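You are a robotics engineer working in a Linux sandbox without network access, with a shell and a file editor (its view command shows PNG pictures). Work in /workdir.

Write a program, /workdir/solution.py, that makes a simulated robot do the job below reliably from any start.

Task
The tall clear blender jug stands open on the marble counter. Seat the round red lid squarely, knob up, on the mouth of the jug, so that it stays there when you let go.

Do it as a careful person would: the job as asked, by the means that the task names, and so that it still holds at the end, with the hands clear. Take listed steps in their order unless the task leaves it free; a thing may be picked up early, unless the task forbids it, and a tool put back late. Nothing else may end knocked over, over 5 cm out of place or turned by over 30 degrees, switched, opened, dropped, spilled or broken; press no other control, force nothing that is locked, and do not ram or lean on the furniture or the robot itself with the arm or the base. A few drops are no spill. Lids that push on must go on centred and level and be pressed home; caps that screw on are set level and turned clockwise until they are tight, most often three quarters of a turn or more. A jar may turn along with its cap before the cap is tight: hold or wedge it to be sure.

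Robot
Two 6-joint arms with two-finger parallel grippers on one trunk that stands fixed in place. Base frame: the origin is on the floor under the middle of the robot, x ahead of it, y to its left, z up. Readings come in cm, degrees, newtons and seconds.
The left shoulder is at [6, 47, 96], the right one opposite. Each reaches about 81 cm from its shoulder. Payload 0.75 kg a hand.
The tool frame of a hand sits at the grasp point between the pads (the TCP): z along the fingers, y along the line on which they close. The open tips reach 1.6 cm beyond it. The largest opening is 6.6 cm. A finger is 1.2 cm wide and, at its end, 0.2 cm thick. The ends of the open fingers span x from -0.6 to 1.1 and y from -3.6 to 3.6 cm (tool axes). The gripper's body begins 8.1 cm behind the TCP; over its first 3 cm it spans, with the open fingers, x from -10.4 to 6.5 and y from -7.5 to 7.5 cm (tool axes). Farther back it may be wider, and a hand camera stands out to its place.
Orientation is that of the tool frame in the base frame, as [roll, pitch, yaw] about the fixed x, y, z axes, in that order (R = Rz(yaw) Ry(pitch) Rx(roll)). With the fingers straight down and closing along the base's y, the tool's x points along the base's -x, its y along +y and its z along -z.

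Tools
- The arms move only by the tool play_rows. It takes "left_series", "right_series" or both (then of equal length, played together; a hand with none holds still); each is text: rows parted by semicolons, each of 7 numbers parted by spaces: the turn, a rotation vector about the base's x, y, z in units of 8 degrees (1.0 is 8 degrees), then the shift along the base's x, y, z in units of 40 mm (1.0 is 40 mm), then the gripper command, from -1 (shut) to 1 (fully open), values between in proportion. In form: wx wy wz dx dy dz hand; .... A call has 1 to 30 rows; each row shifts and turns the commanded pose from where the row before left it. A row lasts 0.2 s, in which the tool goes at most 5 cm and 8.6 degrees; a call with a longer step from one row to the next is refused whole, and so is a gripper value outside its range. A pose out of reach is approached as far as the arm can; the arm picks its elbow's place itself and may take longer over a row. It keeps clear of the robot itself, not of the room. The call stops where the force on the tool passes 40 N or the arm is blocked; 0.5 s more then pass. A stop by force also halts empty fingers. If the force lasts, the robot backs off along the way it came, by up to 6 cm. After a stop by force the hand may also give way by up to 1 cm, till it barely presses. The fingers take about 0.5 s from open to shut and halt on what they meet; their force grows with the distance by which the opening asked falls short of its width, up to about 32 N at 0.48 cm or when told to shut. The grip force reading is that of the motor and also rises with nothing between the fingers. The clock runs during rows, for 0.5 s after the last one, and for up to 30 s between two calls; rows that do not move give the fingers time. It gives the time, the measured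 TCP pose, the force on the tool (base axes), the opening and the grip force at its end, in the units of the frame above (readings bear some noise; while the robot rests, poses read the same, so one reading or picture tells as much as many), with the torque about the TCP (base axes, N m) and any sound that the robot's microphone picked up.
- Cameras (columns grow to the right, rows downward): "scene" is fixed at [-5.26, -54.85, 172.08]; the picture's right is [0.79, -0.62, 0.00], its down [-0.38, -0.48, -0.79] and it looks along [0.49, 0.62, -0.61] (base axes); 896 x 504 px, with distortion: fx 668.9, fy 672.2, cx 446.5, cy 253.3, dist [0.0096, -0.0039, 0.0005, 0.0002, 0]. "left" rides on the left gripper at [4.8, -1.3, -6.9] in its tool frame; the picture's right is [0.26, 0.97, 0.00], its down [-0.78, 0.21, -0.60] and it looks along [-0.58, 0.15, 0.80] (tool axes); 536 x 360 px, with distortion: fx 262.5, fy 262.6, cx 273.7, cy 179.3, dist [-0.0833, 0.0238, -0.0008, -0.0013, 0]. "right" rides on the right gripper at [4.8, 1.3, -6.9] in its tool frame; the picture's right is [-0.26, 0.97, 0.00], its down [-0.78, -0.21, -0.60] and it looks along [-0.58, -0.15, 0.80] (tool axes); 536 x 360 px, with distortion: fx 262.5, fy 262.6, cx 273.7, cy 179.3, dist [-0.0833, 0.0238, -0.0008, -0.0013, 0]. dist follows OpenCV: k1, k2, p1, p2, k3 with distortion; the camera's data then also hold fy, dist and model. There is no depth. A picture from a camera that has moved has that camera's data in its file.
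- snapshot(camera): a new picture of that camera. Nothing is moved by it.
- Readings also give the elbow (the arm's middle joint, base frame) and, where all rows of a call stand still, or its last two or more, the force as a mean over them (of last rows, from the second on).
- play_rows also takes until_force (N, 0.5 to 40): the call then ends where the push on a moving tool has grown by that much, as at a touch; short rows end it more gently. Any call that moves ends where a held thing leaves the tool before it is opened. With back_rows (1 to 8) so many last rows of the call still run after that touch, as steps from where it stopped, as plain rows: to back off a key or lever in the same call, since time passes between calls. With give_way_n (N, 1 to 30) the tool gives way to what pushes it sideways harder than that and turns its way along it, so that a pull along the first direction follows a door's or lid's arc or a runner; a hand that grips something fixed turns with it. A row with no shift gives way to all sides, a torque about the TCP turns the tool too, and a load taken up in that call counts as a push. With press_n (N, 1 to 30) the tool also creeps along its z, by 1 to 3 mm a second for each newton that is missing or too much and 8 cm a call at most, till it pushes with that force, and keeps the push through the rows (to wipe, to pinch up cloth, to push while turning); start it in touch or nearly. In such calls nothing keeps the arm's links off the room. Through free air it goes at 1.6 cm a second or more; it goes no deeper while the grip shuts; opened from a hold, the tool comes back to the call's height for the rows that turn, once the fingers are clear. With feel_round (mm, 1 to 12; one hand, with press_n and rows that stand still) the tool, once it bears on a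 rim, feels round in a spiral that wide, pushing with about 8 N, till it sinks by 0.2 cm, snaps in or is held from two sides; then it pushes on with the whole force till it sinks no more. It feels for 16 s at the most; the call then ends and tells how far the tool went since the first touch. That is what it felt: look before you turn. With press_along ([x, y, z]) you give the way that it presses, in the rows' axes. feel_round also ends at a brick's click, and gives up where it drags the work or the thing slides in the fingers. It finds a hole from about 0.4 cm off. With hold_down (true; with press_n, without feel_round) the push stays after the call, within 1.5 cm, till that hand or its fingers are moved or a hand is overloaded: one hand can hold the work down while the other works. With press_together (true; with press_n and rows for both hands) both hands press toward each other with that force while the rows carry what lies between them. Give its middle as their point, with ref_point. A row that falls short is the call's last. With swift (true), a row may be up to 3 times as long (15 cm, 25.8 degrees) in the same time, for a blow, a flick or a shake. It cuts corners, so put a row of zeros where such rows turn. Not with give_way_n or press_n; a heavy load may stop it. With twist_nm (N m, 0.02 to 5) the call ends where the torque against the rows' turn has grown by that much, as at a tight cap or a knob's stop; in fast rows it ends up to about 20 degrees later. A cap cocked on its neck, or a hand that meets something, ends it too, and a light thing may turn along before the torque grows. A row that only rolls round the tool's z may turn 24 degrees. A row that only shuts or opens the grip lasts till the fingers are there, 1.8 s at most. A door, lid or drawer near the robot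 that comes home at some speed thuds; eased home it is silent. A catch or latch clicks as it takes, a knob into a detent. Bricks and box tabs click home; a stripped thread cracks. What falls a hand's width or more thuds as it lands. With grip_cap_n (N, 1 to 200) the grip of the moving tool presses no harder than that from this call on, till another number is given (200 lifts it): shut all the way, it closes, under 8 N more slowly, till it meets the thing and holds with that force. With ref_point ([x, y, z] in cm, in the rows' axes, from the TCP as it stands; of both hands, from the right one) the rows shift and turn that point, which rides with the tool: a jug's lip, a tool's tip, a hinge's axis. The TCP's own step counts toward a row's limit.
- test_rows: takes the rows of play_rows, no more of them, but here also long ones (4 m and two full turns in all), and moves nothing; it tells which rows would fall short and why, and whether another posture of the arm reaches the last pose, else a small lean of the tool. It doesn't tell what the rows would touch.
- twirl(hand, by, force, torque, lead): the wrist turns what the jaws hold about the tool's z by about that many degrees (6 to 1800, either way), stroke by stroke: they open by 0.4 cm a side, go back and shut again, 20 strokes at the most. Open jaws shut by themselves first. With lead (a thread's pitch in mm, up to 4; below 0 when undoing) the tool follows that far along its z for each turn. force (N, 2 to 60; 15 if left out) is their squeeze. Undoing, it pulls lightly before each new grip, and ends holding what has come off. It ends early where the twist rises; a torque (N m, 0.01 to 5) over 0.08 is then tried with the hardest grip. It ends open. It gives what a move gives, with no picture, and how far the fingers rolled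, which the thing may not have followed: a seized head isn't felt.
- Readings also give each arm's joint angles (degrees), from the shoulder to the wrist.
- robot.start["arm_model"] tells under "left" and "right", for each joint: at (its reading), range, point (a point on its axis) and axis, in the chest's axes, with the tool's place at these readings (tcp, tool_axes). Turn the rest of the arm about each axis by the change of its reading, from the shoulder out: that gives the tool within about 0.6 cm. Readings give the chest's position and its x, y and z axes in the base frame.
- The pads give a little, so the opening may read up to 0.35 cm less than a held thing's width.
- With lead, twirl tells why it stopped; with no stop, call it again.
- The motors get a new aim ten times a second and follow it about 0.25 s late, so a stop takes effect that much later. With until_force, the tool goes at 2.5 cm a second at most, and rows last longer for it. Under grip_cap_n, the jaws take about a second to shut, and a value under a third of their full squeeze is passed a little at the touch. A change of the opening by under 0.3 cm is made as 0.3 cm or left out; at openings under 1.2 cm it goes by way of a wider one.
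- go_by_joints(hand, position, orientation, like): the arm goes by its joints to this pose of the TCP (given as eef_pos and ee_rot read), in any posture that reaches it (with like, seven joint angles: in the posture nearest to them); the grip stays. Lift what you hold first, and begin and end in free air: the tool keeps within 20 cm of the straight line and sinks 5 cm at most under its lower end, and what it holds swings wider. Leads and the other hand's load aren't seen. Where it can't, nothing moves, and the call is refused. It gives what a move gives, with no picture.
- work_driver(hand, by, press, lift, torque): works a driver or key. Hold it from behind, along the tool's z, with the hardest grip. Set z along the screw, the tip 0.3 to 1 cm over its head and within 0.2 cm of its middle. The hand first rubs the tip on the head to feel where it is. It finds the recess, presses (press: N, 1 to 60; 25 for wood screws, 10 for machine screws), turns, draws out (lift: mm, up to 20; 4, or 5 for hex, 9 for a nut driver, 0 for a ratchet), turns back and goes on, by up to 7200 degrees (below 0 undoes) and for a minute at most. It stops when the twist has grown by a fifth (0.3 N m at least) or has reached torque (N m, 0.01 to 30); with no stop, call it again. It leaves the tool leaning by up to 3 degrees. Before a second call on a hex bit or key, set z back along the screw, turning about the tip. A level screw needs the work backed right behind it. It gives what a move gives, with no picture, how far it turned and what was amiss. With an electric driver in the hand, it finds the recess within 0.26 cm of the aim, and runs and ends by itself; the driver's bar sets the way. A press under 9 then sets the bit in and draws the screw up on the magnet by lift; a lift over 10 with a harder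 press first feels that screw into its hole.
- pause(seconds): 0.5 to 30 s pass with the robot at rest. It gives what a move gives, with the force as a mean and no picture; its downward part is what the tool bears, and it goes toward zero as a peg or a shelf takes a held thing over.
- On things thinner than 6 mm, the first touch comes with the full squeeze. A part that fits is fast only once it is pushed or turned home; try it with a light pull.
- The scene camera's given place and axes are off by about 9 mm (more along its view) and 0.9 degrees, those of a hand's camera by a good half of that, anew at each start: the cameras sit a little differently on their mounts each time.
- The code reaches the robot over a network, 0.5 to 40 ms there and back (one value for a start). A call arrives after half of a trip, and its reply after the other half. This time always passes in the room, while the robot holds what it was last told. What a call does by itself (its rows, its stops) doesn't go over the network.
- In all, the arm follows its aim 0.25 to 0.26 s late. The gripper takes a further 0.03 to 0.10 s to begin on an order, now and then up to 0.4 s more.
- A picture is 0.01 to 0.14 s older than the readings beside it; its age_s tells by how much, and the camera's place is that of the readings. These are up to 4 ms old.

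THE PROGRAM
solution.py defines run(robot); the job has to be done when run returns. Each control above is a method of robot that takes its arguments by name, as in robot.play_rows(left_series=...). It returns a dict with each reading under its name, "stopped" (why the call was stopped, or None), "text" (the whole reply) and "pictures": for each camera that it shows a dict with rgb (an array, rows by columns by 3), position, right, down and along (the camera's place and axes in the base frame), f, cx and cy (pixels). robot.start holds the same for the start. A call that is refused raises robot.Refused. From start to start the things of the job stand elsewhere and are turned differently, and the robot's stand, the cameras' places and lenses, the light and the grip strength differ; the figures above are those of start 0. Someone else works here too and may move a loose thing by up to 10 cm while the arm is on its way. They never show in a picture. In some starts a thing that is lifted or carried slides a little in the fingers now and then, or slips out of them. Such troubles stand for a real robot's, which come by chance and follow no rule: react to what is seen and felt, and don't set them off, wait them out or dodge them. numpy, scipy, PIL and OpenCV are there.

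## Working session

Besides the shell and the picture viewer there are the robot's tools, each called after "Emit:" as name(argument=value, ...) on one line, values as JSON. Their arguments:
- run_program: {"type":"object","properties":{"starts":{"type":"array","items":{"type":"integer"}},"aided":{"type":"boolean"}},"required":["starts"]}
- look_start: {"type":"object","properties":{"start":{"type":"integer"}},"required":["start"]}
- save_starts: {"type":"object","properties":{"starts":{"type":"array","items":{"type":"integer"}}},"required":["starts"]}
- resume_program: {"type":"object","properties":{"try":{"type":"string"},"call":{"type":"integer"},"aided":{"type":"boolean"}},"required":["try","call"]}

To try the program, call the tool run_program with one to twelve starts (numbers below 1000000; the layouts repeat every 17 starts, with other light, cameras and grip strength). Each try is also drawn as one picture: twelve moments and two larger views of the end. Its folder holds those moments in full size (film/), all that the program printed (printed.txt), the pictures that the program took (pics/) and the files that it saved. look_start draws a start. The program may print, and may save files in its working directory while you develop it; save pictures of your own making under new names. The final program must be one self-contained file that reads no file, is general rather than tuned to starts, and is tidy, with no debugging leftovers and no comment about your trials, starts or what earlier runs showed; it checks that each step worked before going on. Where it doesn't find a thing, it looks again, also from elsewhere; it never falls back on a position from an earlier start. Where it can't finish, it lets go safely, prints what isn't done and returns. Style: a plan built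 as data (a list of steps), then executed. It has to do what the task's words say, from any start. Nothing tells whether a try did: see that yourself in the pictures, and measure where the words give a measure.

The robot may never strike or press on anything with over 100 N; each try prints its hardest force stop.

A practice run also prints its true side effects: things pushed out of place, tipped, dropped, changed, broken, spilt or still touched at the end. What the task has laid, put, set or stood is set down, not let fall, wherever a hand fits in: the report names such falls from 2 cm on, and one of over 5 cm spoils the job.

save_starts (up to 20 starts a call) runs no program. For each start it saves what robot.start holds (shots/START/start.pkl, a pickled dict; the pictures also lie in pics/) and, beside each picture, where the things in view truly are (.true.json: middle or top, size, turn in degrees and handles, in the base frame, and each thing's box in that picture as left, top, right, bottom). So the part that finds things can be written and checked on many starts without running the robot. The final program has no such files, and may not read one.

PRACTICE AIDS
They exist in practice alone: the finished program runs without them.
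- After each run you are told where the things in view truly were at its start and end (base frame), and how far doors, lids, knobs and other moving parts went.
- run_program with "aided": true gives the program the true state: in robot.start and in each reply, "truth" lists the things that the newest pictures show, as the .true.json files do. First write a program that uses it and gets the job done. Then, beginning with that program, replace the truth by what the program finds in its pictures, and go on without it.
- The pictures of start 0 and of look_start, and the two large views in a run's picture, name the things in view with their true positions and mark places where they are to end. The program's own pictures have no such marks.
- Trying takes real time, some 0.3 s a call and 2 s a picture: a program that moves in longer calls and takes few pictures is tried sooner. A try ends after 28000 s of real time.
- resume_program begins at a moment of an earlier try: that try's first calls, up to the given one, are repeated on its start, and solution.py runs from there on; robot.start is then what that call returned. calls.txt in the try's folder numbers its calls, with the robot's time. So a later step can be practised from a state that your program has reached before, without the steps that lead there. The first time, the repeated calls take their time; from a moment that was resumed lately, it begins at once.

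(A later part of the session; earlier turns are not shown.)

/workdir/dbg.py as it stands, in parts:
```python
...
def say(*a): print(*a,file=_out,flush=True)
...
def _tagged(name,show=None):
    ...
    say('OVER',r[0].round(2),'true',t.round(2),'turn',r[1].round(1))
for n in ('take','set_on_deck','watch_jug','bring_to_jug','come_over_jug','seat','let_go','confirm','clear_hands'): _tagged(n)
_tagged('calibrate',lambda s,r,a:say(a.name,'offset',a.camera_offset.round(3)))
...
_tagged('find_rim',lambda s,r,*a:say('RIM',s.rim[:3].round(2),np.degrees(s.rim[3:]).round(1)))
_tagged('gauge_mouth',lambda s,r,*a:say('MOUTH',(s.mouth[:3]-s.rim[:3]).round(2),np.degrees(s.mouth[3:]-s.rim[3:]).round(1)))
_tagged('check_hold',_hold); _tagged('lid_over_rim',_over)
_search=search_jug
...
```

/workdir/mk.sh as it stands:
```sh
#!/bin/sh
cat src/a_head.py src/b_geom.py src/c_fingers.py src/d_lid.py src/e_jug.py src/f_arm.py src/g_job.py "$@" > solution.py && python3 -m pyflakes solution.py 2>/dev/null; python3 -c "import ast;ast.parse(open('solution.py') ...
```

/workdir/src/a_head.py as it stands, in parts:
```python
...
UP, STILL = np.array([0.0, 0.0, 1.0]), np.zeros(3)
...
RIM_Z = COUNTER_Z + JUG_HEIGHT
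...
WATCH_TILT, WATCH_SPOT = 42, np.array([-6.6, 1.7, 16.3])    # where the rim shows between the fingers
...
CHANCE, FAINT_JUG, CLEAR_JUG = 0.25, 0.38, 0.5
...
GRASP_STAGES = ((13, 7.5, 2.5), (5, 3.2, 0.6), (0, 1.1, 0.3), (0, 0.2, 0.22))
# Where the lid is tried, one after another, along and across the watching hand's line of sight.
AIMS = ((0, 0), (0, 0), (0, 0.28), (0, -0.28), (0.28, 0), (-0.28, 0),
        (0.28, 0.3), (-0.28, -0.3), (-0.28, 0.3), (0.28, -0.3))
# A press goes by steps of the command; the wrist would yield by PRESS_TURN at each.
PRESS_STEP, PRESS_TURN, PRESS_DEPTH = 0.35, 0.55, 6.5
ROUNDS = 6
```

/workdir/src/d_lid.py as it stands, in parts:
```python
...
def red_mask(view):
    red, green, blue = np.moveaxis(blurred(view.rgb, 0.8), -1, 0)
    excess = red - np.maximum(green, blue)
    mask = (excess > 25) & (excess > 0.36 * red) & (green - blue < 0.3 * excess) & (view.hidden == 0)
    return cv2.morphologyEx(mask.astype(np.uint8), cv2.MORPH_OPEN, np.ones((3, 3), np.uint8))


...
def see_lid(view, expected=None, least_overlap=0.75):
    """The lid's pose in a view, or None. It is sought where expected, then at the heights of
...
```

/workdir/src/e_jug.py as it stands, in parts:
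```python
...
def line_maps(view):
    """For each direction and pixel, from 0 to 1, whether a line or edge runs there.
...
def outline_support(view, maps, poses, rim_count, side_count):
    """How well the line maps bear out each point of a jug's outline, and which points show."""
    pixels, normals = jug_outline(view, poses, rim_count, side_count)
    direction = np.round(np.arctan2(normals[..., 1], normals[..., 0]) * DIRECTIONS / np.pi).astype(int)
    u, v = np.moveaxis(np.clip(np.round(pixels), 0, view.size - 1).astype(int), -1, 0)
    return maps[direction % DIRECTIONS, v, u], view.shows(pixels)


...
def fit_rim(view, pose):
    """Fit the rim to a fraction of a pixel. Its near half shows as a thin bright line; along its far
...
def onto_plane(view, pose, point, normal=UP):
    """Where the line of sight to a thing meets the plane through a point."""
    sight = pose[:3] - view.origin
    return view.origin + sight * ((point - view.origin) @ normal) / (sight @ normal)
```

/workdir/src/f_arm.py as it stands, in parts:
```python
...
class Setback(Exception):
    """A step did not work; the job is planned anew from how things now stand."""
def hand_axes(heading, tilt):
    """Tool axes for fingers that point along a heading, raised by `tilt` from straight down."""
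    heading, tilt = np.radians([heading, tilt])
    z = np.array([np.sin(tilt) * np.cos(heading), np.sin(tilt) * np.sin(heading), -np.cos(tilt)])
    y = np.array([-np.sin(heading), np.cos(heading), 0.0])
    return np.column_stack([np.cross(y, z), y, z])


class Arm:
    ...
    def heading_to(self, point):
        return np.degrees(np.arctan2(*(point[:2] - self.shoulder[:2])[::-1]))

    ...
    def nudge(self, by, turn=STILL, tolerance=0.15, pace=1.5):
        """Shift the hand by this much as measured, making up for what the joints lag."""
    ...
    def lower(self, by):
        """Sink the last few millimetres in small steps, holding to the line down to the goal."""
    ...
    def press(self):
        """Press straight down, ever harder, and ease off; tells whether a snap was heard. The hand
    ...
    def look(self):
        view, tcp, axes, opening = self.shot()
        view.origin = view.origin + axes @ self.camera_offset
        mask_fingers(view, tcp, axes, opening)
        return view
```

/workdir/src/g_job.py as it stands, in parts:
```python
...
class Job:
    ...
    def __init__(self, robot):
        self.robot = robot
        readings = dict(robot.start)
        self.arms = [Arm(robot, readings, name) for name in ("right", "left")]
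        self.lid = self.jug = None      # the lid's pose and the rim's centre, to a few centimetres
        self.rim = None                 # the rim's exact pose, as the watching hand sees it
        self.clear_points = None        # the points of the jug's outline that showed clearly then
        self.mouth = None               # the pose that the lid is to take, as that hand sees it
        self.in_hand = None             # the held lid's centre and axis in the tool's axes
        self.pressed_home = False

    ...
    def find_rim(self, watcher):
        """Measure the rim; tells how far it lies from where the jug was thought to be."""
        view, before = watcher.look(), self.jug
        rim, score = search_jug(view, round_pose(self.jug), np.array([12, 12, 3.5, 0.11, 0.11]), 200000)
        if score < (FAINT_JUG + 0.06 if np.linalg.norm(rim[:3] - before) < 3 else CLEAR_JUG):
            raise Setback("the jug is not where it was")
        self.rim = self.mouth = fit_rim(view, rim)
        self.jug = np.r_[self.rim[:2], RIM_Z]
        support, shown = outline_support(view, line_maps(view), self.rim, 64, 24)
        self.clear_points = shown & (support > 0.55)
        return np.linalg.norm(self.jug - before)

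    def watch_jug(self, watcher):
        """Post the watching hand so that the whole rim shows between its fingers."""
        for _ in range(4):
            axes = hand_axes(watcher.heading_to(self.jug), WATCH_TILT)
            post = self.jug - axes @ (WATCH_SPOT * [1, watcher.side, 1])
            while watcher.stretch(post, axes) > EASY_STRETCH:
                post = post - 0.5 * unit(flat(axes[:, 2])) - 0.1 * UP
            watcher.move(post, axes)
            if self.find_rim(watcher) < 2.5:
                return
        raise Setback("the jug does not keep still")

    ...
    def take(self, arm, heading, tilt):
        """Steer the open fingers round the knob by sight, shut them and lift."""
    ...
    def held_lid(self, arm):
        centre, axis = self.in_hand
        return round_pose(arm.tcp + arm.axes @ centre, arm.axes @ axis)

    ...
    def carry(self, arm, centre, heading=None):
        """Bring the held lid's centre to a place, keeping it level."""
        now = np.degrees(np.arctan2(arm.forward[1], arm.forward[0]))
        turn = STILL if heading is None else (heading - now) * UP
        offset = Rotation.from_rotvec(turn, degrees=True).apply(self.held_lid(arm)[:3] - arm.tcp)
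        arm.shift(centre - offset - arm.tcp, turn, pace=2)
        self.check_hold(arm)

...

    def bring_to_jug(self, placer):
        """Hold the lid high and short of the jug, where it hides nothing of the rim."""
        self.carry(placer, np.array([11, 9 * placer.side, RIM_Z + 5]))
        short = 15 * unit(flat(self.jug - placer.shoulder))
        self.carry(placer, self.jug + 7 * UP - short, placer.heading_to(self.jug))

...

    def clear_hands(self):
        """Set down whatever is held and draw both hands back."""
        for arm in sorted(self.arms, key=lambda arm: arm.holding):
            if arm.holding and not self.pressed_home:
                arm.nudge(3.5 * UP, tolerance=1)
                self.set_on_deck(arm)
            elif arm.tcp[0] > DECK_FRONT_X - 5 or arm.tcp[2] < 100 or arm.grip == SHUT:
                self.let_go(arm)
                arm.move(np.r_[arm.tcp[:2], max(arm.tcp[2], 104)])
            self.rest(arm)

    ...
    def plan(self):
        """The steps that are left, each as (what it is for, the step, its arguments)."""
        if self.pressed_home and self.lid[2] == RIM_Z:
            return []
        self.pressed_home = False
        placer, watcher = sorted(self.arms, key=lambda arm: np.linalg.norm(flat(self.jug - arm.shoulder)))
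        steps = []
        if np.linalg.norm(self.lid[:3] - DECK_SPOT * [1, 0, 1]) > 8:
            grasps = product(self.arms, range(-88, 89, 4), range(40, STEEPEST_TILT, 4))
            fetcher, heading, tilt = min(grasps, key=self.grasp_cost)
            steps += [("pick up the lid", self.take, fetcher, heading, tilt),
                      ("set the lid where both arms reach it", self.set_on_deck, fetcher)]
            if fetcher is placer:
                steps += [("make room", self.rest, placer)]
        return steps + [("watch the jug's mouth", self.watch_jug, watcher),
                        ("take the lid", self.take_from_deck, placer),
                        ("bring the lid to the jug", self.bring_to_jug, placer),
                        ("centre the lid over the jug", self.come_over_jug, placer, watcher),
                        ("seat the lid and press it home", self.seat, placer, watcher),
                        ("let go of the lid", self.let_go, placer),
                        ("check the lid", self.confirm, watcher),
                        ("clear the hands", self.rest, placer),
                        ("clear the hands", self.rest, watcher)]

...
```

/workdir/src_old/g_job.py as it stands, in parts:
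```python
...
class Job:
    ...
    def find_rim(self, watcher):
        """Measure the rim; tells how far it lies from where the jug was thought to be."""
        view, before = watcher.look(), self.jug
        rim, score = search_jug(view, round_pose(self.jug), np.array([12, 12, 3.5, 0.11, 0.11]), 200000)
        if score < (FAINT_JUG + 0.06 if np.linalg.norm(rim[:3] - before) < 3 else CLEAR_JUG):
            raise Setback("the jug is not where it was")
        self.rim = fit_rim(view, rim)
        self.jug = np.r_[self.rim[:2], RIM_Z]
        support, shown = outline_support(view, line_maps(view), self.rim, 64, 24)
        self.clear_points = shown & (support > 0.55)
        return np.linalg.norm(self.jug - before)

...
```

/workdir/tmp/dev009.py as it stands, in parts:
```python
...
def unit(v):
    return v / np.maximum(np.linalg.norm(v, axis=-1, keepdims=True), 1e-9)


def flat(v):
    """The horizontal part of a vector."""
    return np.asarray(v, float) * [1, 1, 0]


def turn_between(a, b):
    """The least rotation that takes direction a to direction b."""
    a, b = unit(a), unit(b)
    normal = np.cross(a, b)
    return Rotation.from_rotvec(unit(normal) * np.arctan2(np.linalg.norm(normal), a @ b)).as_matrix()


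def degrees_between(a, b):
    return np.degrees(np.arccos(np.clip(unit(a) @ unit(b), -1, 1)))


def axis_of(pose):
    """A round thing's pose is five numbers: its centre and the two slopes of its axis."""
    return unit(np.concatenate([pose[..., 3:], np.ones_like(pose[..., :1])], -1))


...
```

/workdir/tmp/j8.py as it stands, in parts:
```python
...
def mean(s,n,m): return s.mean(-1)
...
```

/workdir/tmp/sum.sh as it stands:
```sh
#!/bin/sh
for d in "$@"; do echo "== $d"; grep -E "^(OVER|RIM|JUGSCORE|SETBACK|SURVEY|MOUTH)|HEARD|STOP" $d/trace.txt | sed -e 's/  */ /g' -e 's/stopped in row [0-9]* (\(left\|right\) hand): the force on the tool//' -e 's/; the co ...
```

```bash
cd /workdir && python3 - <<'E'
def sub(f,a,b):
    s=open(f).read(); assert s.count(a)==1,(f,a,s.count(a)); open(f,'w').write(s.replace(a,b))
sub('src/a_head.py','0.35, 0.55, 6.5','0.35, 0.55, 9.0')
f='src/g_job.py'
sub(f,'''        self.mouth = None               # the pose that the lid is to take, as that hand sees it
''','''        self.rim_plane = None           # the pose of a lid that lay loose on the rim, in the same view
''')
sub(f,'self.rim = self.mouth = fit_rim(view, rim)','self.rim = fit_rim(view, rim)')
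sub(f,'''        for _ in range(4):
            axes = hand_axes(watcher.heading_to(self.jug), WATCH_TILT)''','''        self.rim_plane = None
        for _ in range(4):
            axes = hand_axes(watcher.heading_to(self.jug), WATCH_TILT)''')
s=open(f).read()
a=s.index('    def bring_to_jug('); b=s.index('    def clear_hands(')
s=s[:a]+'''    def raise_lid(self, placer):
        self.carry(placer, np.array([11, 9 * placer.side, RIM_Z + 5]))

    # ---- seating the lid

    def watch_lid(self, placer, watcher):
        """The watching hand's view and the held lid's pose in it."""
        view = watcher.look()
        lid = see_lid(view, self.held_lid(placer), least_overlap=0.7) if placer.holding else None
        if lid is None:
            raise Setback("the lid does not show over the jug")
        return view, lid

    def mouth(self, view):
        """The pose that the lid is to take. Once known, the rim's plane corrects the rim's distance."""
        plane = self.rim_plane
        return self.rim if plane is None else np.r_[onto_plane(view, self.rim, plane[:3], axis_of(plane)), plane[3:]]

    def jug_unmoved(self, view):
        """Whether the jug's outline still shows where it did, as far as the lid leaves it in sight."""
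        view.hidden |= cv2.dilate(red_mask(view), np.ones((11, 11), np.uint8))
        support, shown = outline_support(view, line_maps(view), self.rim, 64, 24)
        marks = support[shown & self.clear_points]
        return len(marks) < 8 or marks.mean() > FAINT_JUG

    def lid_over_mouth(self, placer, view, lid):
        """The lid's offset from the jug's mouth, and the turn that levels it."""
        mouth = self.mouth(view)
        turn = Rotation.from_matrix(turn_between(axis_of(lid), axis_of(mouth))).as_rotvec(degrees=True)
        return turn_between(axis_of(mouth), UP) @ (lid[:3] - mouth[:3]), turn

    def centre_over_mouth(self, placer, watcher, aim):
        """Steer the lid, level, to just over the point aimed at. Gives the way down to that point,
        or None if the jug has shifted meanwhile."""
        stage = 0
        for looks_left in reversed(range(10)):
            view, lid = self.watch_lid(placer, watcher)
            if not self.jug_unmoved(view):
                return None
            offset, turn = self.lid_over_mouth(placer, view, lid)
            for gap, tolerance in CENTRING_STAGES[stage:]:
                miss = aim + gap * UP - offset
                if np.linalg.norm(miss * [1, 1, 0.3]) > tolerance or np.linalg.norm(turn) > 1 + tolerance:
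                    break
                stage += 1
            if stage == len(CENTRING_STAGES) or (stage > 0 and not looks_left):
                return aim - offset
            swing = np.cross(np.radians(turn), self.held_lid(placer)[:3] - placer.tcp)
            placer.nudge(miss - swing, turn, tolerance=0.6 * tolerance)
        raise Setback("the lid does not come to rest over the jug")

    def gauge_rim_plane(self, placer, watcher):
        _, lid = self.watch_lid(placer, watcher)
        up = axis_of(self.rim)
        if abs((lid[:3] - self.rim[:3]) @ up) < 0.4 and degrees_between(axis_of(lid), up) < 3:
            self.rim_plane = lid

    def seat(self, placer, watcher):
        """Measure the rim with the lid held short of it, centre the lid, set it down and press.
        It snaps home only where it is well centred; until then it is lifted and set down anew."""
        for along, across in AIMS:
            short = 15 * unit(flat(self.jug - placer.shoulder))
            self.carry(placer, self.jug + 7 * UP - short, placer.heading_to(self.jug))
            if self.find_rim(watcher) > 3:
                raise Setback("the jug has moved")
            self.carry(placer, self.jug + 6.5 * UP - 4 * placer.forward)
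            sight = unit(flat(self.jug - watcher.tcp))
            way_down = self.centre_over_mouth(placer, watcher, along * sight + across * np.cross(UP, sight))
            if way_down is not None:
                placer.lower(way_down + 0.1 * UP)
                self.pressed_home = placer.press()
                if self.pressed_home:
                    return
                self.gauge_rim_plane(placer, watcher)
                placer.nudge(4 * UP, tolerance=1, pace=1)
        raise Setback("the lid does not snap home")

    def confirm(self, watcher):
        lid = see_lid(watcher.look(), self.rim)
        if (lid is None or np.linalg.norm(lid[:3] - self.rim[:3]) > 1
                or degrees_between(axis_of(lid), axis_of(self.rim)) > 4):
            raise Setback("the lid does not sit squarely on the jug")

'''+s[b:]
s=s.replace('''                        ("bring the lid to the jug", self.bring_to_jug, placer),
                        ("centre the lid over the jug", self.come_over_jug, placer, watcher),
''','''                        ("raise the lid above the jug's height", self.raise_lid, placer),
''')
s=s.replace("def lid_over_mouth(self, placer, view, lid)","def lid_over_mouth(self, view, lid)").replace("self.lid_over_mouth(placer, view, lid)","self.lid_over_mouth(view, lid)")
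open(f,'w').write(s)
sub('src/a_head.py','# Where the lid is tried','# The way down to the jug (gap over the rim, tolerance).\nCENTRING_STAGES = ((3.6, 0.6), (2.0, 0.25))\n# Where the lid is tried')
f='dbg.py'
sub(f,"'bring_to_jug','come_over_jug',","'raise_lid',")
sub(f,"_tagged('gauge_mouth',lambda s,r,*a:say('MOUTH',(s.mouth[:3]-s.rim[:3]).round(2),np.degrees(s.mouth[3:]-s.rim[3:]).round(1)))","_tagged('gauge_rim_plane',lambda s,r,*a:say('MOUTH',None if s.rim_plane is None else (s.rim_plane-s.rim).round(2)))\n_tagged('jug_unmoved',lambda s,r,*a:r or say('SETBACK-ish jug shifted'))")
sub(f,"_tagged('lid_over_rim',_over)","_tagged('lid_over_mouth',_over)")
E
./mk.sh dbg.py
```

```text
(no output)
```

Emit:
run_program(starts=[14,15,16,17,27,28], aided=true)

```text
start 14: the program ran to its end; ended at 150 s after 148 calls; force stops 0; side effects: none; picture: runs/020_start14/film.png
truly, at the start (base frame, cm): blender lid middle [43.1, -7.5, 92.0], turned -95.0 degrees; blender jug middle [47.8, 11.2, 100.3], turned 167.0 degrees; wine bottle cap middle [45.5, -39.5, 121.1], turned -90.0 degrees; wine bottle middle [45.5, -39.5, 106.3], turned -90.0 degrees; wine cooler middle [45.5, -39.5, 99.5], turned -90.0 degrees; kitchen roll middle [45.0, -27.0, 102.7], turned -90.0 degrees; pale green towel middle [45.3, 51.5, 90.7], its own corners [[36.8, 73.2, 90.7], [36.8, 29.8, 90.7], [53.8, 29.9, 90.7], [53.7, 73.1, 90.7]], 100% lying open; white tray middle [45.3, 52.5, 91.3], turned -90.0 degrees; mini oven door middle [58.3, 51.2, 106.1], turned to 0.0 degrees (shut 0.0, open 80.0); air fryer timer middle [59.7, -39.5, 114.0], turned to 0.0 degrees (shut 0.0, open 240.0); sandwich press switch middle [61.0, 40.0, 119.1], turned to -0.0 degrees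 (shut 0.0, open 20.0); mini oven heat dial middle [57.2, 30.7, 111.0], turned to 0.0 degrees (shut 0.0, open 250.0); kitchen roll stand middle [45.0, -27.0, 106.7], turned -90.0 degrees; air fryer heat dial middle [59.7, -29.5, 114.0], turned to 0.0 degrees (shut 0.0, open 270.0); sandwich press lid middle [70.0, 47.5, 124.1], turned to -0.0 degrees (shut 0.0, open 48.0); wooden board middle [71.5, 47.5, 116.6], turned -90.0 degrees
truly, at the end (base frame, cm): blender lid middle [48.2, 13.1, 112.5], turned -27.0 degrees; blender jug middle [47.8, 11.2, 100.3], turned 168.0 degrees; kitchen roll middle [45.0, -27.0, 102.7], turned -90.0 degrees; wine bottle cap middle [45.5, -39.5, 121.1], turned -90.0 degrees; wine bottle middle [45.5, -39.5, 106.3], turned -90.0 degrees; kitchen roll stand middle [45.0, -27.0, 106.7], turned -90.0 degrees; wine cooler middle [45.5, -39.5, 99.5], turned -90.0 degrees
truly, parts that move: mini oven door turns from 0 (shut) to 80 (open) degrees: 0 at the start, 0 to 0 on the way, 0 at the end; air fryer timer turns from 0 (shut) to 240 (open) degrees: 0 at the start, 0 to 0 on the way, 0 at the end; sandwich press switch turns from 0 (shut) to 20 (open) degrees: -0 at the start, -0 to -0 on the way, -0 at the end; mini oven heat dial turns from 0 (shut) to 250 (open) degrees: 0 at the start, 0 to 0 on the way, 0 at the end; air fryer heat dial turns from 0 (shut) to 270 (open) degrees: 0 at the start, 0 to 0 on the way, 0 at the end; sandwich press lid turns from 0 (shut) to 48 (open) degrees: -0 at the start, -0 to -0 on the way, -0 at the end; microwave start key slides from 0 (shut) to 3 (open) mm: -0 at the start, -0 to -0 on the way, -0 at the end; microwave stop key slides from 0 (shut) to 3 (open) mm: -0 at the start, -0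 to -0 on the way, -0 at the end
Could not pick up the lid: the lid has moved.
The lid is pressed home on the jug.

start 15: the program ran to its end; ended at 134 s after 129 calls; force stops 0; side effects: none; picture: runs/020_start15/film.png
truly, at the start (base frame, cm): blender lid middle [47.7, -9.7, 92.0], turned 80.0 degrees; blender jug middle [45.6, 7.1, 100.3], turned 96.0 degrees; wine bottle middle [45.5, -44.5, 106.3], turned -90.0 degrees; wine cooler middle [45.5, -44.5, 99.5], turned -90.0 degrees; kitchen roll middle [45.0, -32.0, 102.7], turned -90.0 degrees; kitchen roll stand middle [45.0, -32.0, 106.7], turned -90.0 degrees; pale green towel middle [45.3, 46.5, 90.7], its own corners [[36.8, 68.2, 90.7], [36.8, 24.8, 90.7], [53.8, 24.9, 90.7], [53.7, 68.1, 90.7]], 100% lying open; white tray middle [45.3, 47.5, 91.3], turned -90.0 degrees; mini oven door middle [58.3, 46.2, 106.1], turned to 0.0 degrees (shut 0.0, open 80.0); air fryer heat dial middle [59.7, -34.5, 114.0], turned to 0.0 degrees (shut 0.0, open 270.0); sandwich press switch middle [61.0, 35.0, 119.1], turned to -0.0 degrees (shut 0.0, open 20.0); mini oven heat dial middle [57.2, 25.7, 111.0], turned to 0.0 degrees (shut 0.0, open 250.0); mini oven mode dial middle [57.2, 25.7, 104.0], turned to 0.0 degrees (shut 0.0, open 120.0); mini oven timer middle [57.2, 25.7, 97.0], turned to 0.0 degrees (shut 0.0, open 240.0); microwave start key middle [57.6, -19.8, 106.5], slid to -0.0 (shut 0.0, open 0.3); sandwich press lid middle [70.0, 42.5, 124.1], turned to -0.0 degrees (shut 0.0, open 48.0)
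truly, at the end (base frame, cm): blender lid middle [47.6, 7.5, 112.5], turned 157.0 degrees; blender jug middle [45.7, 7.3, 100.3], turned 96.0 degrees; kitchen roll middle [45.0, -32.0, 102.7], turned -90.0 degrees; kitchen roll stand middle [45.0, -32.0, 106.7], turned -90.0 degrees; wine bottle cap middle [45.5, -44.5, 121.1], turned -90.0 degrees; wine bottle middle [45.5, -44.5, 106.3], turned -90.0 degrees; wine cooler middle [45.5, -44.5, 99.5], turned -90.0 degrees
truly, parts that move: mini oven door turns from 0 (shut) to 80 (open) degrees: 0 at the start, 0 to 0 on the way, 0 at the end; air fryer heat dial turns from 0 (shut) to 270 (open) degrees: 0 at the start, 0 to 0 on the way, 0 at the end; sandwich press switch turns from 0 (shut) to 20 (open) degrees: -0 at the start, -0 to -0 on the way, -0 at the end; mini oven heat dial turns from 0 (shut) to 250 (open) degrees: 0 at the start, 0 to 0 on the way, 0 at the end; mini oven mode dial turns from 0 (shut) to 120 (open) degrees: 0 at the start, 0 to 0 on the way, 0 at the end; mini oven timer turns from 0 (shut) to 240 (open) degrees: 0 at the start, 0 to 0 on the way, 0 at the end; microwave start key slides from 0 (shut) to 3 (open) mm: -0 at the start, -0 to -0 on the way, -0 at the end; sandwich press lid turns from 0 (shut) to 48 (open) degrees: -0 at the start, -0 to -0 on the way, -0 at the end
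The lid is pressed home on the jug.

start 16: the program ran to its end; ended at 125 s after 117 calls; force stops 0; side effects: none; picture: runs/020_start16/film.png
truly, at the start (base frame, cm): blender lid middle [44.2, -10.6, 92.0], turned 178.0 degrees; blender jug middle [45.5, 9.2, 100.3], turned -16.0 degrees; wine bottle middle [45.5, -44.5, 106.3], turned -90.0 degrees; wine cooler middle [45.5, -44.5, 99.5], turned -90.0 degrees; kitchen roll middle [45.0, -32.0, 102.7], turned -90.0 degrees; kitchen roll stand middle [45.0, -32.0, 106.7], turned -90.0 degrees; pale green towel middle [45.3, 46.5, 90.7], its own corners [[36.8, 68.2, 90.7], [36.8, 24.8, 90.7], [53.8, 24.9, 90.7], [53.7, 68.1, 90.7]], 100% lying open; white tray middle [45.3, 47.5, 91.3], turned -90.0 degrees; mini oven door middle [58.3, 46.2, 106.1], turned to 0.0 degrees (shut 0.0, open 80.0); air fryer heat dial middle [59.7, -34.5, 114.0], turned to 0.0 degrees (shut 0.0, open 270.0); sandwich press switch middle [61.0, 35.0, 119.1], turned to -0.0 degrees (shut 0.0, open 20.0); mini oven heat dial middle [57.2, 25.7, 111.0], turned to 0.0 degrees (shut 0.0, open 250.0); mini oven mode dial middle [57.2, 25.7, 104.0], turned to 0.0 degrees (shut 0.0, open 120.0); mini oven timer middle [57.2, 25.7, 97.0], turned to 0.0 degrees (shut 0.0, open 240.0); microwave start key middle [57.6, -19.8, 106.5], slid to -0.0 (shut 0.0, open 0.3); microwave stop key middle [57.6, -19.8, 102.5], slid to -0.0 (shut 0.0, open 0.3)
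truly, at the end (base frame, cm): blender lid middle [45.0, 7.3, 112.5], turned -112.0 degrees; blender jug middle [45.5, 9.2, 100.3], turned -16.0 degrees; kitchen roll middle [45.0, -32.0, 102.7], turned -90.0 degrees; kitchen roll stand middle [45.0, -32.0, 106.7], turned -90.0 degrees; wine bottle middle [45.5, -44.5, 106.3], turned -90.0 degrees; wine cooler middle [45.5, -44.5, 99.5], turned -90.0 degrees
truly, parts that move: mini oven door turns from 0 (shut) to 80 (open) degrees: 0 at the start, 0 to 0 on the way, 0 at the end; air fryer heat dial turns from 0 (shut) to 270 (open) degrees: 0 at the start, 0 to 0 on the way, 0 at the end; sandwich press switch turns from 0 (shut) to 20 (open) degrees: -0 at the start, -0 to -0 on the way, -0 at the end; mini oven heat dial turns from 0 (shut) to 250 (open) degrees: 0 at the start, 0 to 0 on the way, 0 at the end; mini oven mode dial turns from 0 (shut) to 120 (open) degrees: 0 at the start, 0 to 0 on the way, 0 at the end; mini oven timer turns from 0 (shut) to 240 (open) degrees: 0 at the start, 0 to 0 on the way, 0 at the end; microwave start key slides from 0 (shut) to 3 (open) mm: -0 at the start, -0 to -0 on the way, -0 at the end; microwave stop key slides from 0 (shut) to 3 (open) mm: -0 at the start, -0 to -0 on the way, -0 at the end
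The lid is pressed home on the jug.

start 17: the program ran to its end; ended at 182 s after 178 calls; force stops 1, the hardest at 40 N; side effects: none; picture: runs/020_start17/film.png
truly, at the start (base frame, cm): blender lid middle [51.0, -15.4, 92.0], turned 15.0 degrees; blender jug middle [48.8, 10.1, 100.3], turned -175.0 degrees; wine bottle cap middle [50.5, -44.5, 121.1], turned -90.0 degrees; wine bottle middle [50.5, -44.5, 106.3], turned -90.0 degrees; wine cooler middle [50.5, -44.5, 99.5], turned -90.0 degrees; kitchen roll middle [50.0, -32.0, 102.7], turned -90.0 degrees; kitchen roll stand middle [50.0, -32.0, 106.7], turned -90.0 degrees; pale green towel middle [50.3, 46.5, 90.7], its own corners [[41.8, 68.2, 90.7], [41.8, 24.8, 90.7], [58.8, 24.9, 90.7], [58.7, 68.1, 90.7]], 100% lying open; white tray middle [50.3, 47.5, 91.3], turned -90.0 degrees; air fryer timer middle [64.7, -44.5, 114.0], turned to 0.0 degrees (shut 0.0, open 240.0); mini oven door middle [63.3, 46.2, 106.1], turned to 0.0 degrees (shut 0.0, open 80.0); air fryer heat dial middle [64.7, -34.5, 114.0], turned to 0.0 degrees (shut 0.0, open 270.0); sandwich press switch middle [66.0, 35.0, 119.1], turned to -0.0 degrees (shut 0.0, open 20.0); mini oven heat dial middle [62.2, 25.7, 111.0], turned to 0.0 degrees (shut 0.0, open 250.0); mini oven mode dial middle [62.2, 25.7, 104.0], turned to 0.0 degrees (shut 0.0, open 120.0); mini oven timer middle [62.2, 25.7, 97.0], turned to 0.0 degrees (shut 0.0, open 240.0)
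truly, at the end (base frame, cm): blender lid middle [48.5, 11.9, 112.5], turned 96.0 degrees; blender jug middle [48.7, 10.0, 100.3], turned -176.0 degrees; kitchen roll middle [50.0, -32.0, 102.7], turned -90.0 degrees; kitchen roll stand middle [50.0, -32.0, 106.7], turned -90.0 degrees; wine bottle cap middle [50.5, -44.5, 121.1], turned -90.0 degrees; wine bottle middle [50.5, -44.5, 106.3], turned -90.0 degrees
truly, parts that move: air fryer timer turns from 0 (shut) to 240 (open) degrees: 0 at the start, 0 to 0 on the way, 0 at the end; mini oven door turns from 0 (shut) to 80 (open) degrees: 0 at the start, 0 to 0 on the way, 0 at the end; air fryer heat dial turns from 0 (shut) to 270 (open) degrees: 0 at the start, 0 to 0 on the way, 0 at the end; sandwich press switch turns from 0 (shut) to 20 (open) degrees: -0 at the start, -0 to -0 on the way, -0 at the end; mini oven heat dial turns from 0 (shut) to 250 (open) degrees: 0 at the start, 0 to 0 on the way, 0 at the end; mini oven mode dial turns from 0 (shut) to 120 (open) degrees: 0 at the start, 0 to 0 on the way, 0 at the end; mini oven timer turns from 0 (shut) to 240 (open) degrees: 0 at the start, 0 to 0 on the way, 0 at the end; water box tap button slides from 0 (shut) to 4 (open) mm: -0 at the start, -0 to -0 on the way, -0 at the end
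The lid is pressed home on the jug.

start 27: the program ran to its end; ended at 173 s after 182 calls; force stops 1, the hardest at 40 N; side effects: none; picture: runs/020_start27/film.png
truly, at the start (base frame, cm): blender lid middle [36.3, -9.2, 92.0], turned -163.0 degrees; blender jug middle [34.7, 12.0, 100.3], turned -65.0 degrees; wine bottle cap middle [35.5, -44.5, 121.1], turned -90.0 degrees; wine bottle middle [35.5, -44.5, 106.3], turned -90.0 degrees; wine cooler middle [35.5, -44.5, 99.5], turned -90.0 degrees; air fryer timer middle [49.7, -44.5, 114.0], turned to 0.0 degrees (shut 0.0, open 240.0); kitchen roll middle [35.0, -32.0, 102.7], turned -90.0 degrees; mini oven door middle [48.3, 46.2, 106.1], turned to 0.0 degrees (shut 0.0, open 80.0); air fryer heat dial middle [49.7, -34.5, 114.0], turned to 0.0 degrees (shut 0.0, open 270.0); kitchen roll stand middle [35.0, -32.0, 106.7], turned -90.0 degrees; pale green towel middle [35.3, 46.5, 90.7], its own corners [[26.8, 68.2, 90.7], [26.8, 24.8, 90.7], [43.8, 24.9, 90.7], [43.7, 68.1, 90.7]], 100% lying open; white tray middle [35.3, 47.5, 91.3], turned -90.0 degrees; sandwich press lid middle [60.0, 42.5, 124.1], turned to -0.0 degrees (shut 0.0, open 48.0); wooden board middle [61.5, 42.5, 116.6], turned -90.0 degrees; sandwich press middle [60.5, 42.5, 119.7], turned -90.0 degrees; air fryer basket middle [56.4, -39.5, 97.8], slid to 0.0 (shut 0.0, open 19.0)
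truly, at the end (base frame, cm): blender lid middle [32.8, 11.2, 112.5], turned -98.0 degrees; blender jug middle [34.6, 12.0, 100.3], turned -65.0 degrees; kitchen roll middle [35.0, -32.0, 102.7], turned -90.0 degrees; kitchen roll stand middle [35.0, -32.0, 106.7], turned -90.0 degrees; wine bottle cap middle [35.5, -44.5, 121.1], turned -90.0 degrees; wine bottle middle [35.5, -44.5, 106.3], turned -90.0 degrees; wine cooler middle [35.5, -44.5, 99.5], turned -90.0 degrees; mini oven heat dial middle [47.2, 25.7, 111.0], turned to 0.0 degrees (shut 0.0, open 250.0); pale green towel middle [35.3, 46.5, 90.7], its own corners [[26.8, 68.2, 90.7], [26.8, 24.8, 90.7], [43.8, 24.9, 90.7], [43.7, 68.1, 90.7]], 100% lying open; mini oven mode dial middle [47.2, 25.7, 104.0], turned to 0.0 degrees (shut 0.0, open 120.0); white tray middle [35.3, 47.5, 91.3], turned -90.0 degrees; microwave start key middle [47.6, -19.8, 106.5], slid to -0.0 (shut 0.0, open 0.3); mini oven timer middle [47.2, 25.7, 97.0], turned to 0.0 degrees (shut 0.0, open 240.0); microwave stop key middle [47.6, -19.8, 102.5], slid to -0.0 (shut 0.0, open 0.3); air fryer heat dial middle [49.7, -34.5, 114.0], turned to 0.0 degrees (shut 0.0, open 270.0); sandwich press switch middle [51.0, 35.0, 119.1], turned to -0.0 degrees (shut 0.0, open 20.0)
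truly, parts that move: air fryer timer turns from 0 (shut) to 240 (open) degrees: 0 at the start, 0 to 0 on the way, 0 at the end; mini oven door turns from 0 (shut) to 80 (open) degrees: 0 at the start, 0 to 0 on the way, 0 at the end; air fryer heat dial turns from 0 (shut) to 270 (open) degrees: 0 at the start, 0 to 0 on the way, 0 at the end; sandwich press lid turns from 0 (shut) to 48 (open) degrees: -0 at the start, -0 to -0 on the way, -0 at the end; air fryer basket slides from 0 (shut) to 190 (open) mm: 0 at the start, 0 to 0 on the way, 0 at the end; mini oven timer turns from 0 (shut) to 240 (open) degrees: 0 at the start, 0 to 0 on the way, 0 at the end; microwave start key slides from 0 (shut) to 3 (open) mm: -0 at the start, -0 to -0 on the way, -0 at the end; microwave stop key slides from 0 (shut) to 3 (open) mm: -0 at the start, -0 to -0 on the way, -0 at the end
The lid is pressed home on the jug.

start 28: the program ran to its end; ended at 131 s after 120 calls; force stops 0; side effects: none; picture: runs/020_start28/film.png
truly, at the start (base frame, cm): blender lid middle [48.9, -16.4, 92.0], turned -93.0 degrees; blender jug middle [43.1, 6.4, 100.3], turned 97.0 degrees; wine bottle cap middle [45.5, -44.5, 121.1], turned -90.0 degrees; wine bottle middle [45.5, -44.5, 106.3], turned -90.0 degrees; wine cooler middle [45.5, -44.5, 99.5], turned -90.0 degrees; kitchen roll middle [45.0, -32.0, 102.7], turned -90.0 degrees; kitchen roll stand middle [45.0, -32.0, 106.7], turned -90.0 degrees; pale green towel middle [45.3, 46.5, 90.7], its own corners [[36.8, 68.2, 90.7], [36.8, 24.8, 90.7], [53.8, 24.9, 90.7], [53.7, 68.1, 90.7]], 100% lying open; white tray middle [45.3, 47.5, 91.3], turned -90.0 degrees; air fryer timer middle [59.7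, -44.5, 114.0], turned to 0.0 degrees (shut 0.0, open 240.0); mini oven door middle [58.3, 46.2, 106.1], turned to 0.0 degrees (shut 0.0, open 80.0); air fryer heat dial middle [59.7, -34.5, 114.0], turned to 0.0 degrees (shut 0.0, open 270.0); sandwich press switch middle [61.0, 35.0, 119.1], turned to -0.0 degrees (shut 0.0, open 20.0); mini oven heat dial middle [57.2, 25.7, 111.0], turned to 0.0 degrees (shut 0.0, open 250.0); mini oven mode dial middle [57.2, 25.7, 104.0], turned to 0.0 degrees (shut 0.0, open 120.0); mini oven timer middle [57.2, 25.7, 97.0], turned to 0.0 degrees (shut 0.0, open 240.0)
truly, at the end (base frame, cm): blender lid middle [45.0, 6.6, 112.5], turned -15.0 degrees; blender jug middle [43.1, 6.4, 100.3], turned 97.0 degrees; kitchen roll middle [45.0, -32.0, 102.7], turned -90.0 degrees; kitchen roll stand middle [45.0, -32.0, 106.7], turned -90.0 degrees; wine bottle cap middle [45.5, -44.5, 121.1], turned -90.0 degrees; wine bottle middle [45.5, -44.5, 106.3], turned -90.0 degrees; wine cooler middle [45.5, -44.5, 99.5], turned -90.0 degrees
truly, parts that move: air fryer timer turns from 0 (shut) to 240 (open) degrees: 0 at the start, 0 to 0 on the way, 0 at the end; mini oven door turns from 0 (shut) to 80 (open) degrees: 0 at the start, 0 to 0 on the way, 0 at the end; air fryer heat dial turns from 0 (shut) to 270 (open) degrees: 0 at the start, 0 to 0 on the way, 0 at the end; sandwich press switch turns from 0 (shut) to 20 (open) degrees: -0 at the start, -0 to -0 on the way, -0 at the end; mini oven heat dial turns from 0 (shut) to 250 (open) degrees: 0 at the start, 0 to 0 on the way, 0 at the end; mini oven mode dial turns from 0 (shut) to 120 (open) degrees: 0 at the start, 0 to 0 on the way, 0 at the end; mini oven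 timer turns from 0 (shut) to 240 (open) degrees: 0 at the start, 0 to 0 on the way, 0 at the end; sandwich press lid turns from 0 (shut) to 48 (open) degrees: -0 at the start, -0 to -0 on the way, -0 at the end
The lid is pressed home on the jug.
```

```bash
cd /workdir && ls && wc -l src/* && tmp/sum.sh runs/020_start17 runs/020_start27
```

```text
dbg.py
e1.py
e2.py
lib0.py
lib1.py
mk.sh
pics
runs
shots
solution.py
src
src_old
start0
tmp
x1.py
x2.py
x3.py
   55 src/a_head.py
  100 src/b_geom.py
   56 src/c_fingers.py
  103 src/d_lid.py
  117 src/e_jug.py
  132 src/f_arm.py
  332 src/g_job.py
  895 total
== runs/020_start17
JUGSCORE 0.63 [ 47.23 11.59 109.5 0. 0. ]
SURVEY [ 48.7 -15. 90. ] [ 46.7 12.4 110.5]
JUGSCORE 0.62 [ 4.9110e+01 1.2130e+01 1.0996e+02 2.0000e-02 -1.0000e-02]
RIM [ 49.24 12.38 109.85] [ 0.6 -0.3]
JUGSCORE 0.63 [ 4.9550e+01 1.2430e+01 1.0983e+02 0.0000e+00 -1.0000e-02]
RIM [ 49.34 12.3 109.87] [ 0.5 -0.7]
JUGSCORE 0.61 [ 4.958e+01 1.244e+01 1.098e+02 1.000e-02 -3.000e-02]
RIM [ 49.4 12.36 109.85] [ 0.7 -1. ]
OVER [-2.2 3.15 6.34] true [-1.83 3.26 6.2 ] turn [ 1.3 -2.3 -0.1]
OVER [-0.23 0.03 3.52] true [0.07 0.16 3.3 ] turn [-0.7 -0.8 -0. ]
OVER [-0.09 -0.03 1.86] true [0.27 0.16 1.7 ] turn [-1.1 -1. -0. ]
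OVER [ 0.08 -0.04 2.04] true [0.37 0.16 1.8 ] turn [0.1 0.3 0. ]
 #127 130.9 l by [-0.04 -0.07 -0.35] at [48.32, 12.3, 114.9] p46.0 F [7.9, -6.0, 7.9] J [73, -2, 52] op 4.59 STOP  passed its limit at 40 N 
MOUTH [-0.09 -0.06 0.22 0.01 0.02]
JUGSCORE 0.60 [ 4.9500e+01 1.2250e+01 1.0988e+02 1.0000e-02 -1.0000e-02]
RIM [ 49.44 12.43 109.81] [ 0.3 -0.8]
OVER [-2.68 4. 6.84] true [-2.86 3.75 6.8 ] turn [-0. 0.5 0. ]
OVER [-0. -0.19 3.52] true [-0.06 -0.25 3.5 ] turn [ 0.1 -0.1 -0. ]
OVER [-0.05 0.14 1.95] true [-0.16 0.05 2. ] turn [-1.1 -1.3 0. ]
OVER [0.07 0.02 1.97] true [-0.06 -0.05 2. ] turn [-0.1 -0.2 0. ]
 #171 170.3 l by [ 0. -0.01 -0.35] at [48.01, 12.07, 114.9] p45.7 F [8.7, -7.8, 23.4] J [72, -1, 52] op 4.59 HEARD snap
 #172 171.2 l by [ 0. 0. -2.] at [48.04, 12.03, 114.91] p45.9 F [3.5, -3.7, 4.8] J [73, -1, 52] op 4.59 STOP  changed by as much as was asked
== runs/020_start27
JUGSCORE 0.53 [ 33.49 10.49 110.63 0. 0. ]
SURVEY [ 36.5 -10.8 90. ] [ 33.6 10.3 110.5]
JUGSCORE 0.59 [ 3.342e+01 1.123e+01 1.102e+02 0.000e+00 -3.000e-02]
RIM [ 33.28 11.61 110.13] [-0.3 0. ]
JUGSCORE 0.59 [ 3.3350e+01 1.1210e+01 1.1018e+02 1.0000e-02 -3.0000e-02]
RIM [ 33.22 11.6 110.09] [-0.5 -0.2]
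OVER [-2.78 3.99 6.61] true [-2.73 4.62 6.3 ] turn [ 1.3 -3.8 -0. ]
OVER [0.1 0.14 3.62] true [-0.03 0.52 3.4 ] turn [0.2 0.3 0. ]
OVER [-0.1 -0.06 1.72] true [-0.13 0.32 1.5 ] turn [-0.4 -0.3 -0. ]
 #134 128.1 l by [-0.08 -0.07 -0.35] at [32.17, 11.68, 115.69] p44.7 F [-1.0, 0.3, -2.9] J [95, -5, 50] op 4.54 STOP  passed its limit at 40 N 
MOUTH [-0.05 0.02 0.21 0.02 0.01]
JUGSCORE 0.60 [ 3.3270e+01 1.1140e+01 1.1026e+02 0.0000e+00 -2.0000e-02]
RIM [ 33.26 11.58 110.11] [-0.2 -0.5]
OVER [-2.89 4.23 6.03] true [-3.03 4.32 6. ] turn [-0.1 0.5 -0. ]
OVER [0.14 0.35 3.59] true [-0.03 0.22 3.6 ] turn [-0.6 -0.3 0. ]
OVER [-0.11 0.15 1.54] true [-0.23 0.02 1.6 ] turn [-1.2 -0.9 0. ]
OVER [-0.06 -0. 2.09] true [-0.23 -0.18 2.1 ] turn [-0.1 -0.3 0. ]
 #175 163.7 l by [-0.06 0.05 -0.35] at [32.16, 11.19, 116.38] p45.3 F [6.2, -5.9, 26.8] J [93, -1, 50] op 4.53 HEARD snap
 #176 164.6 l by [ 0. 0. -2.] at [32.11, 11.26, 116.39] p45.4 F [-4.5, 5.9, -6.7] J [94, -1, 50] op 4.53 STOP  changed by as much as was asked
```

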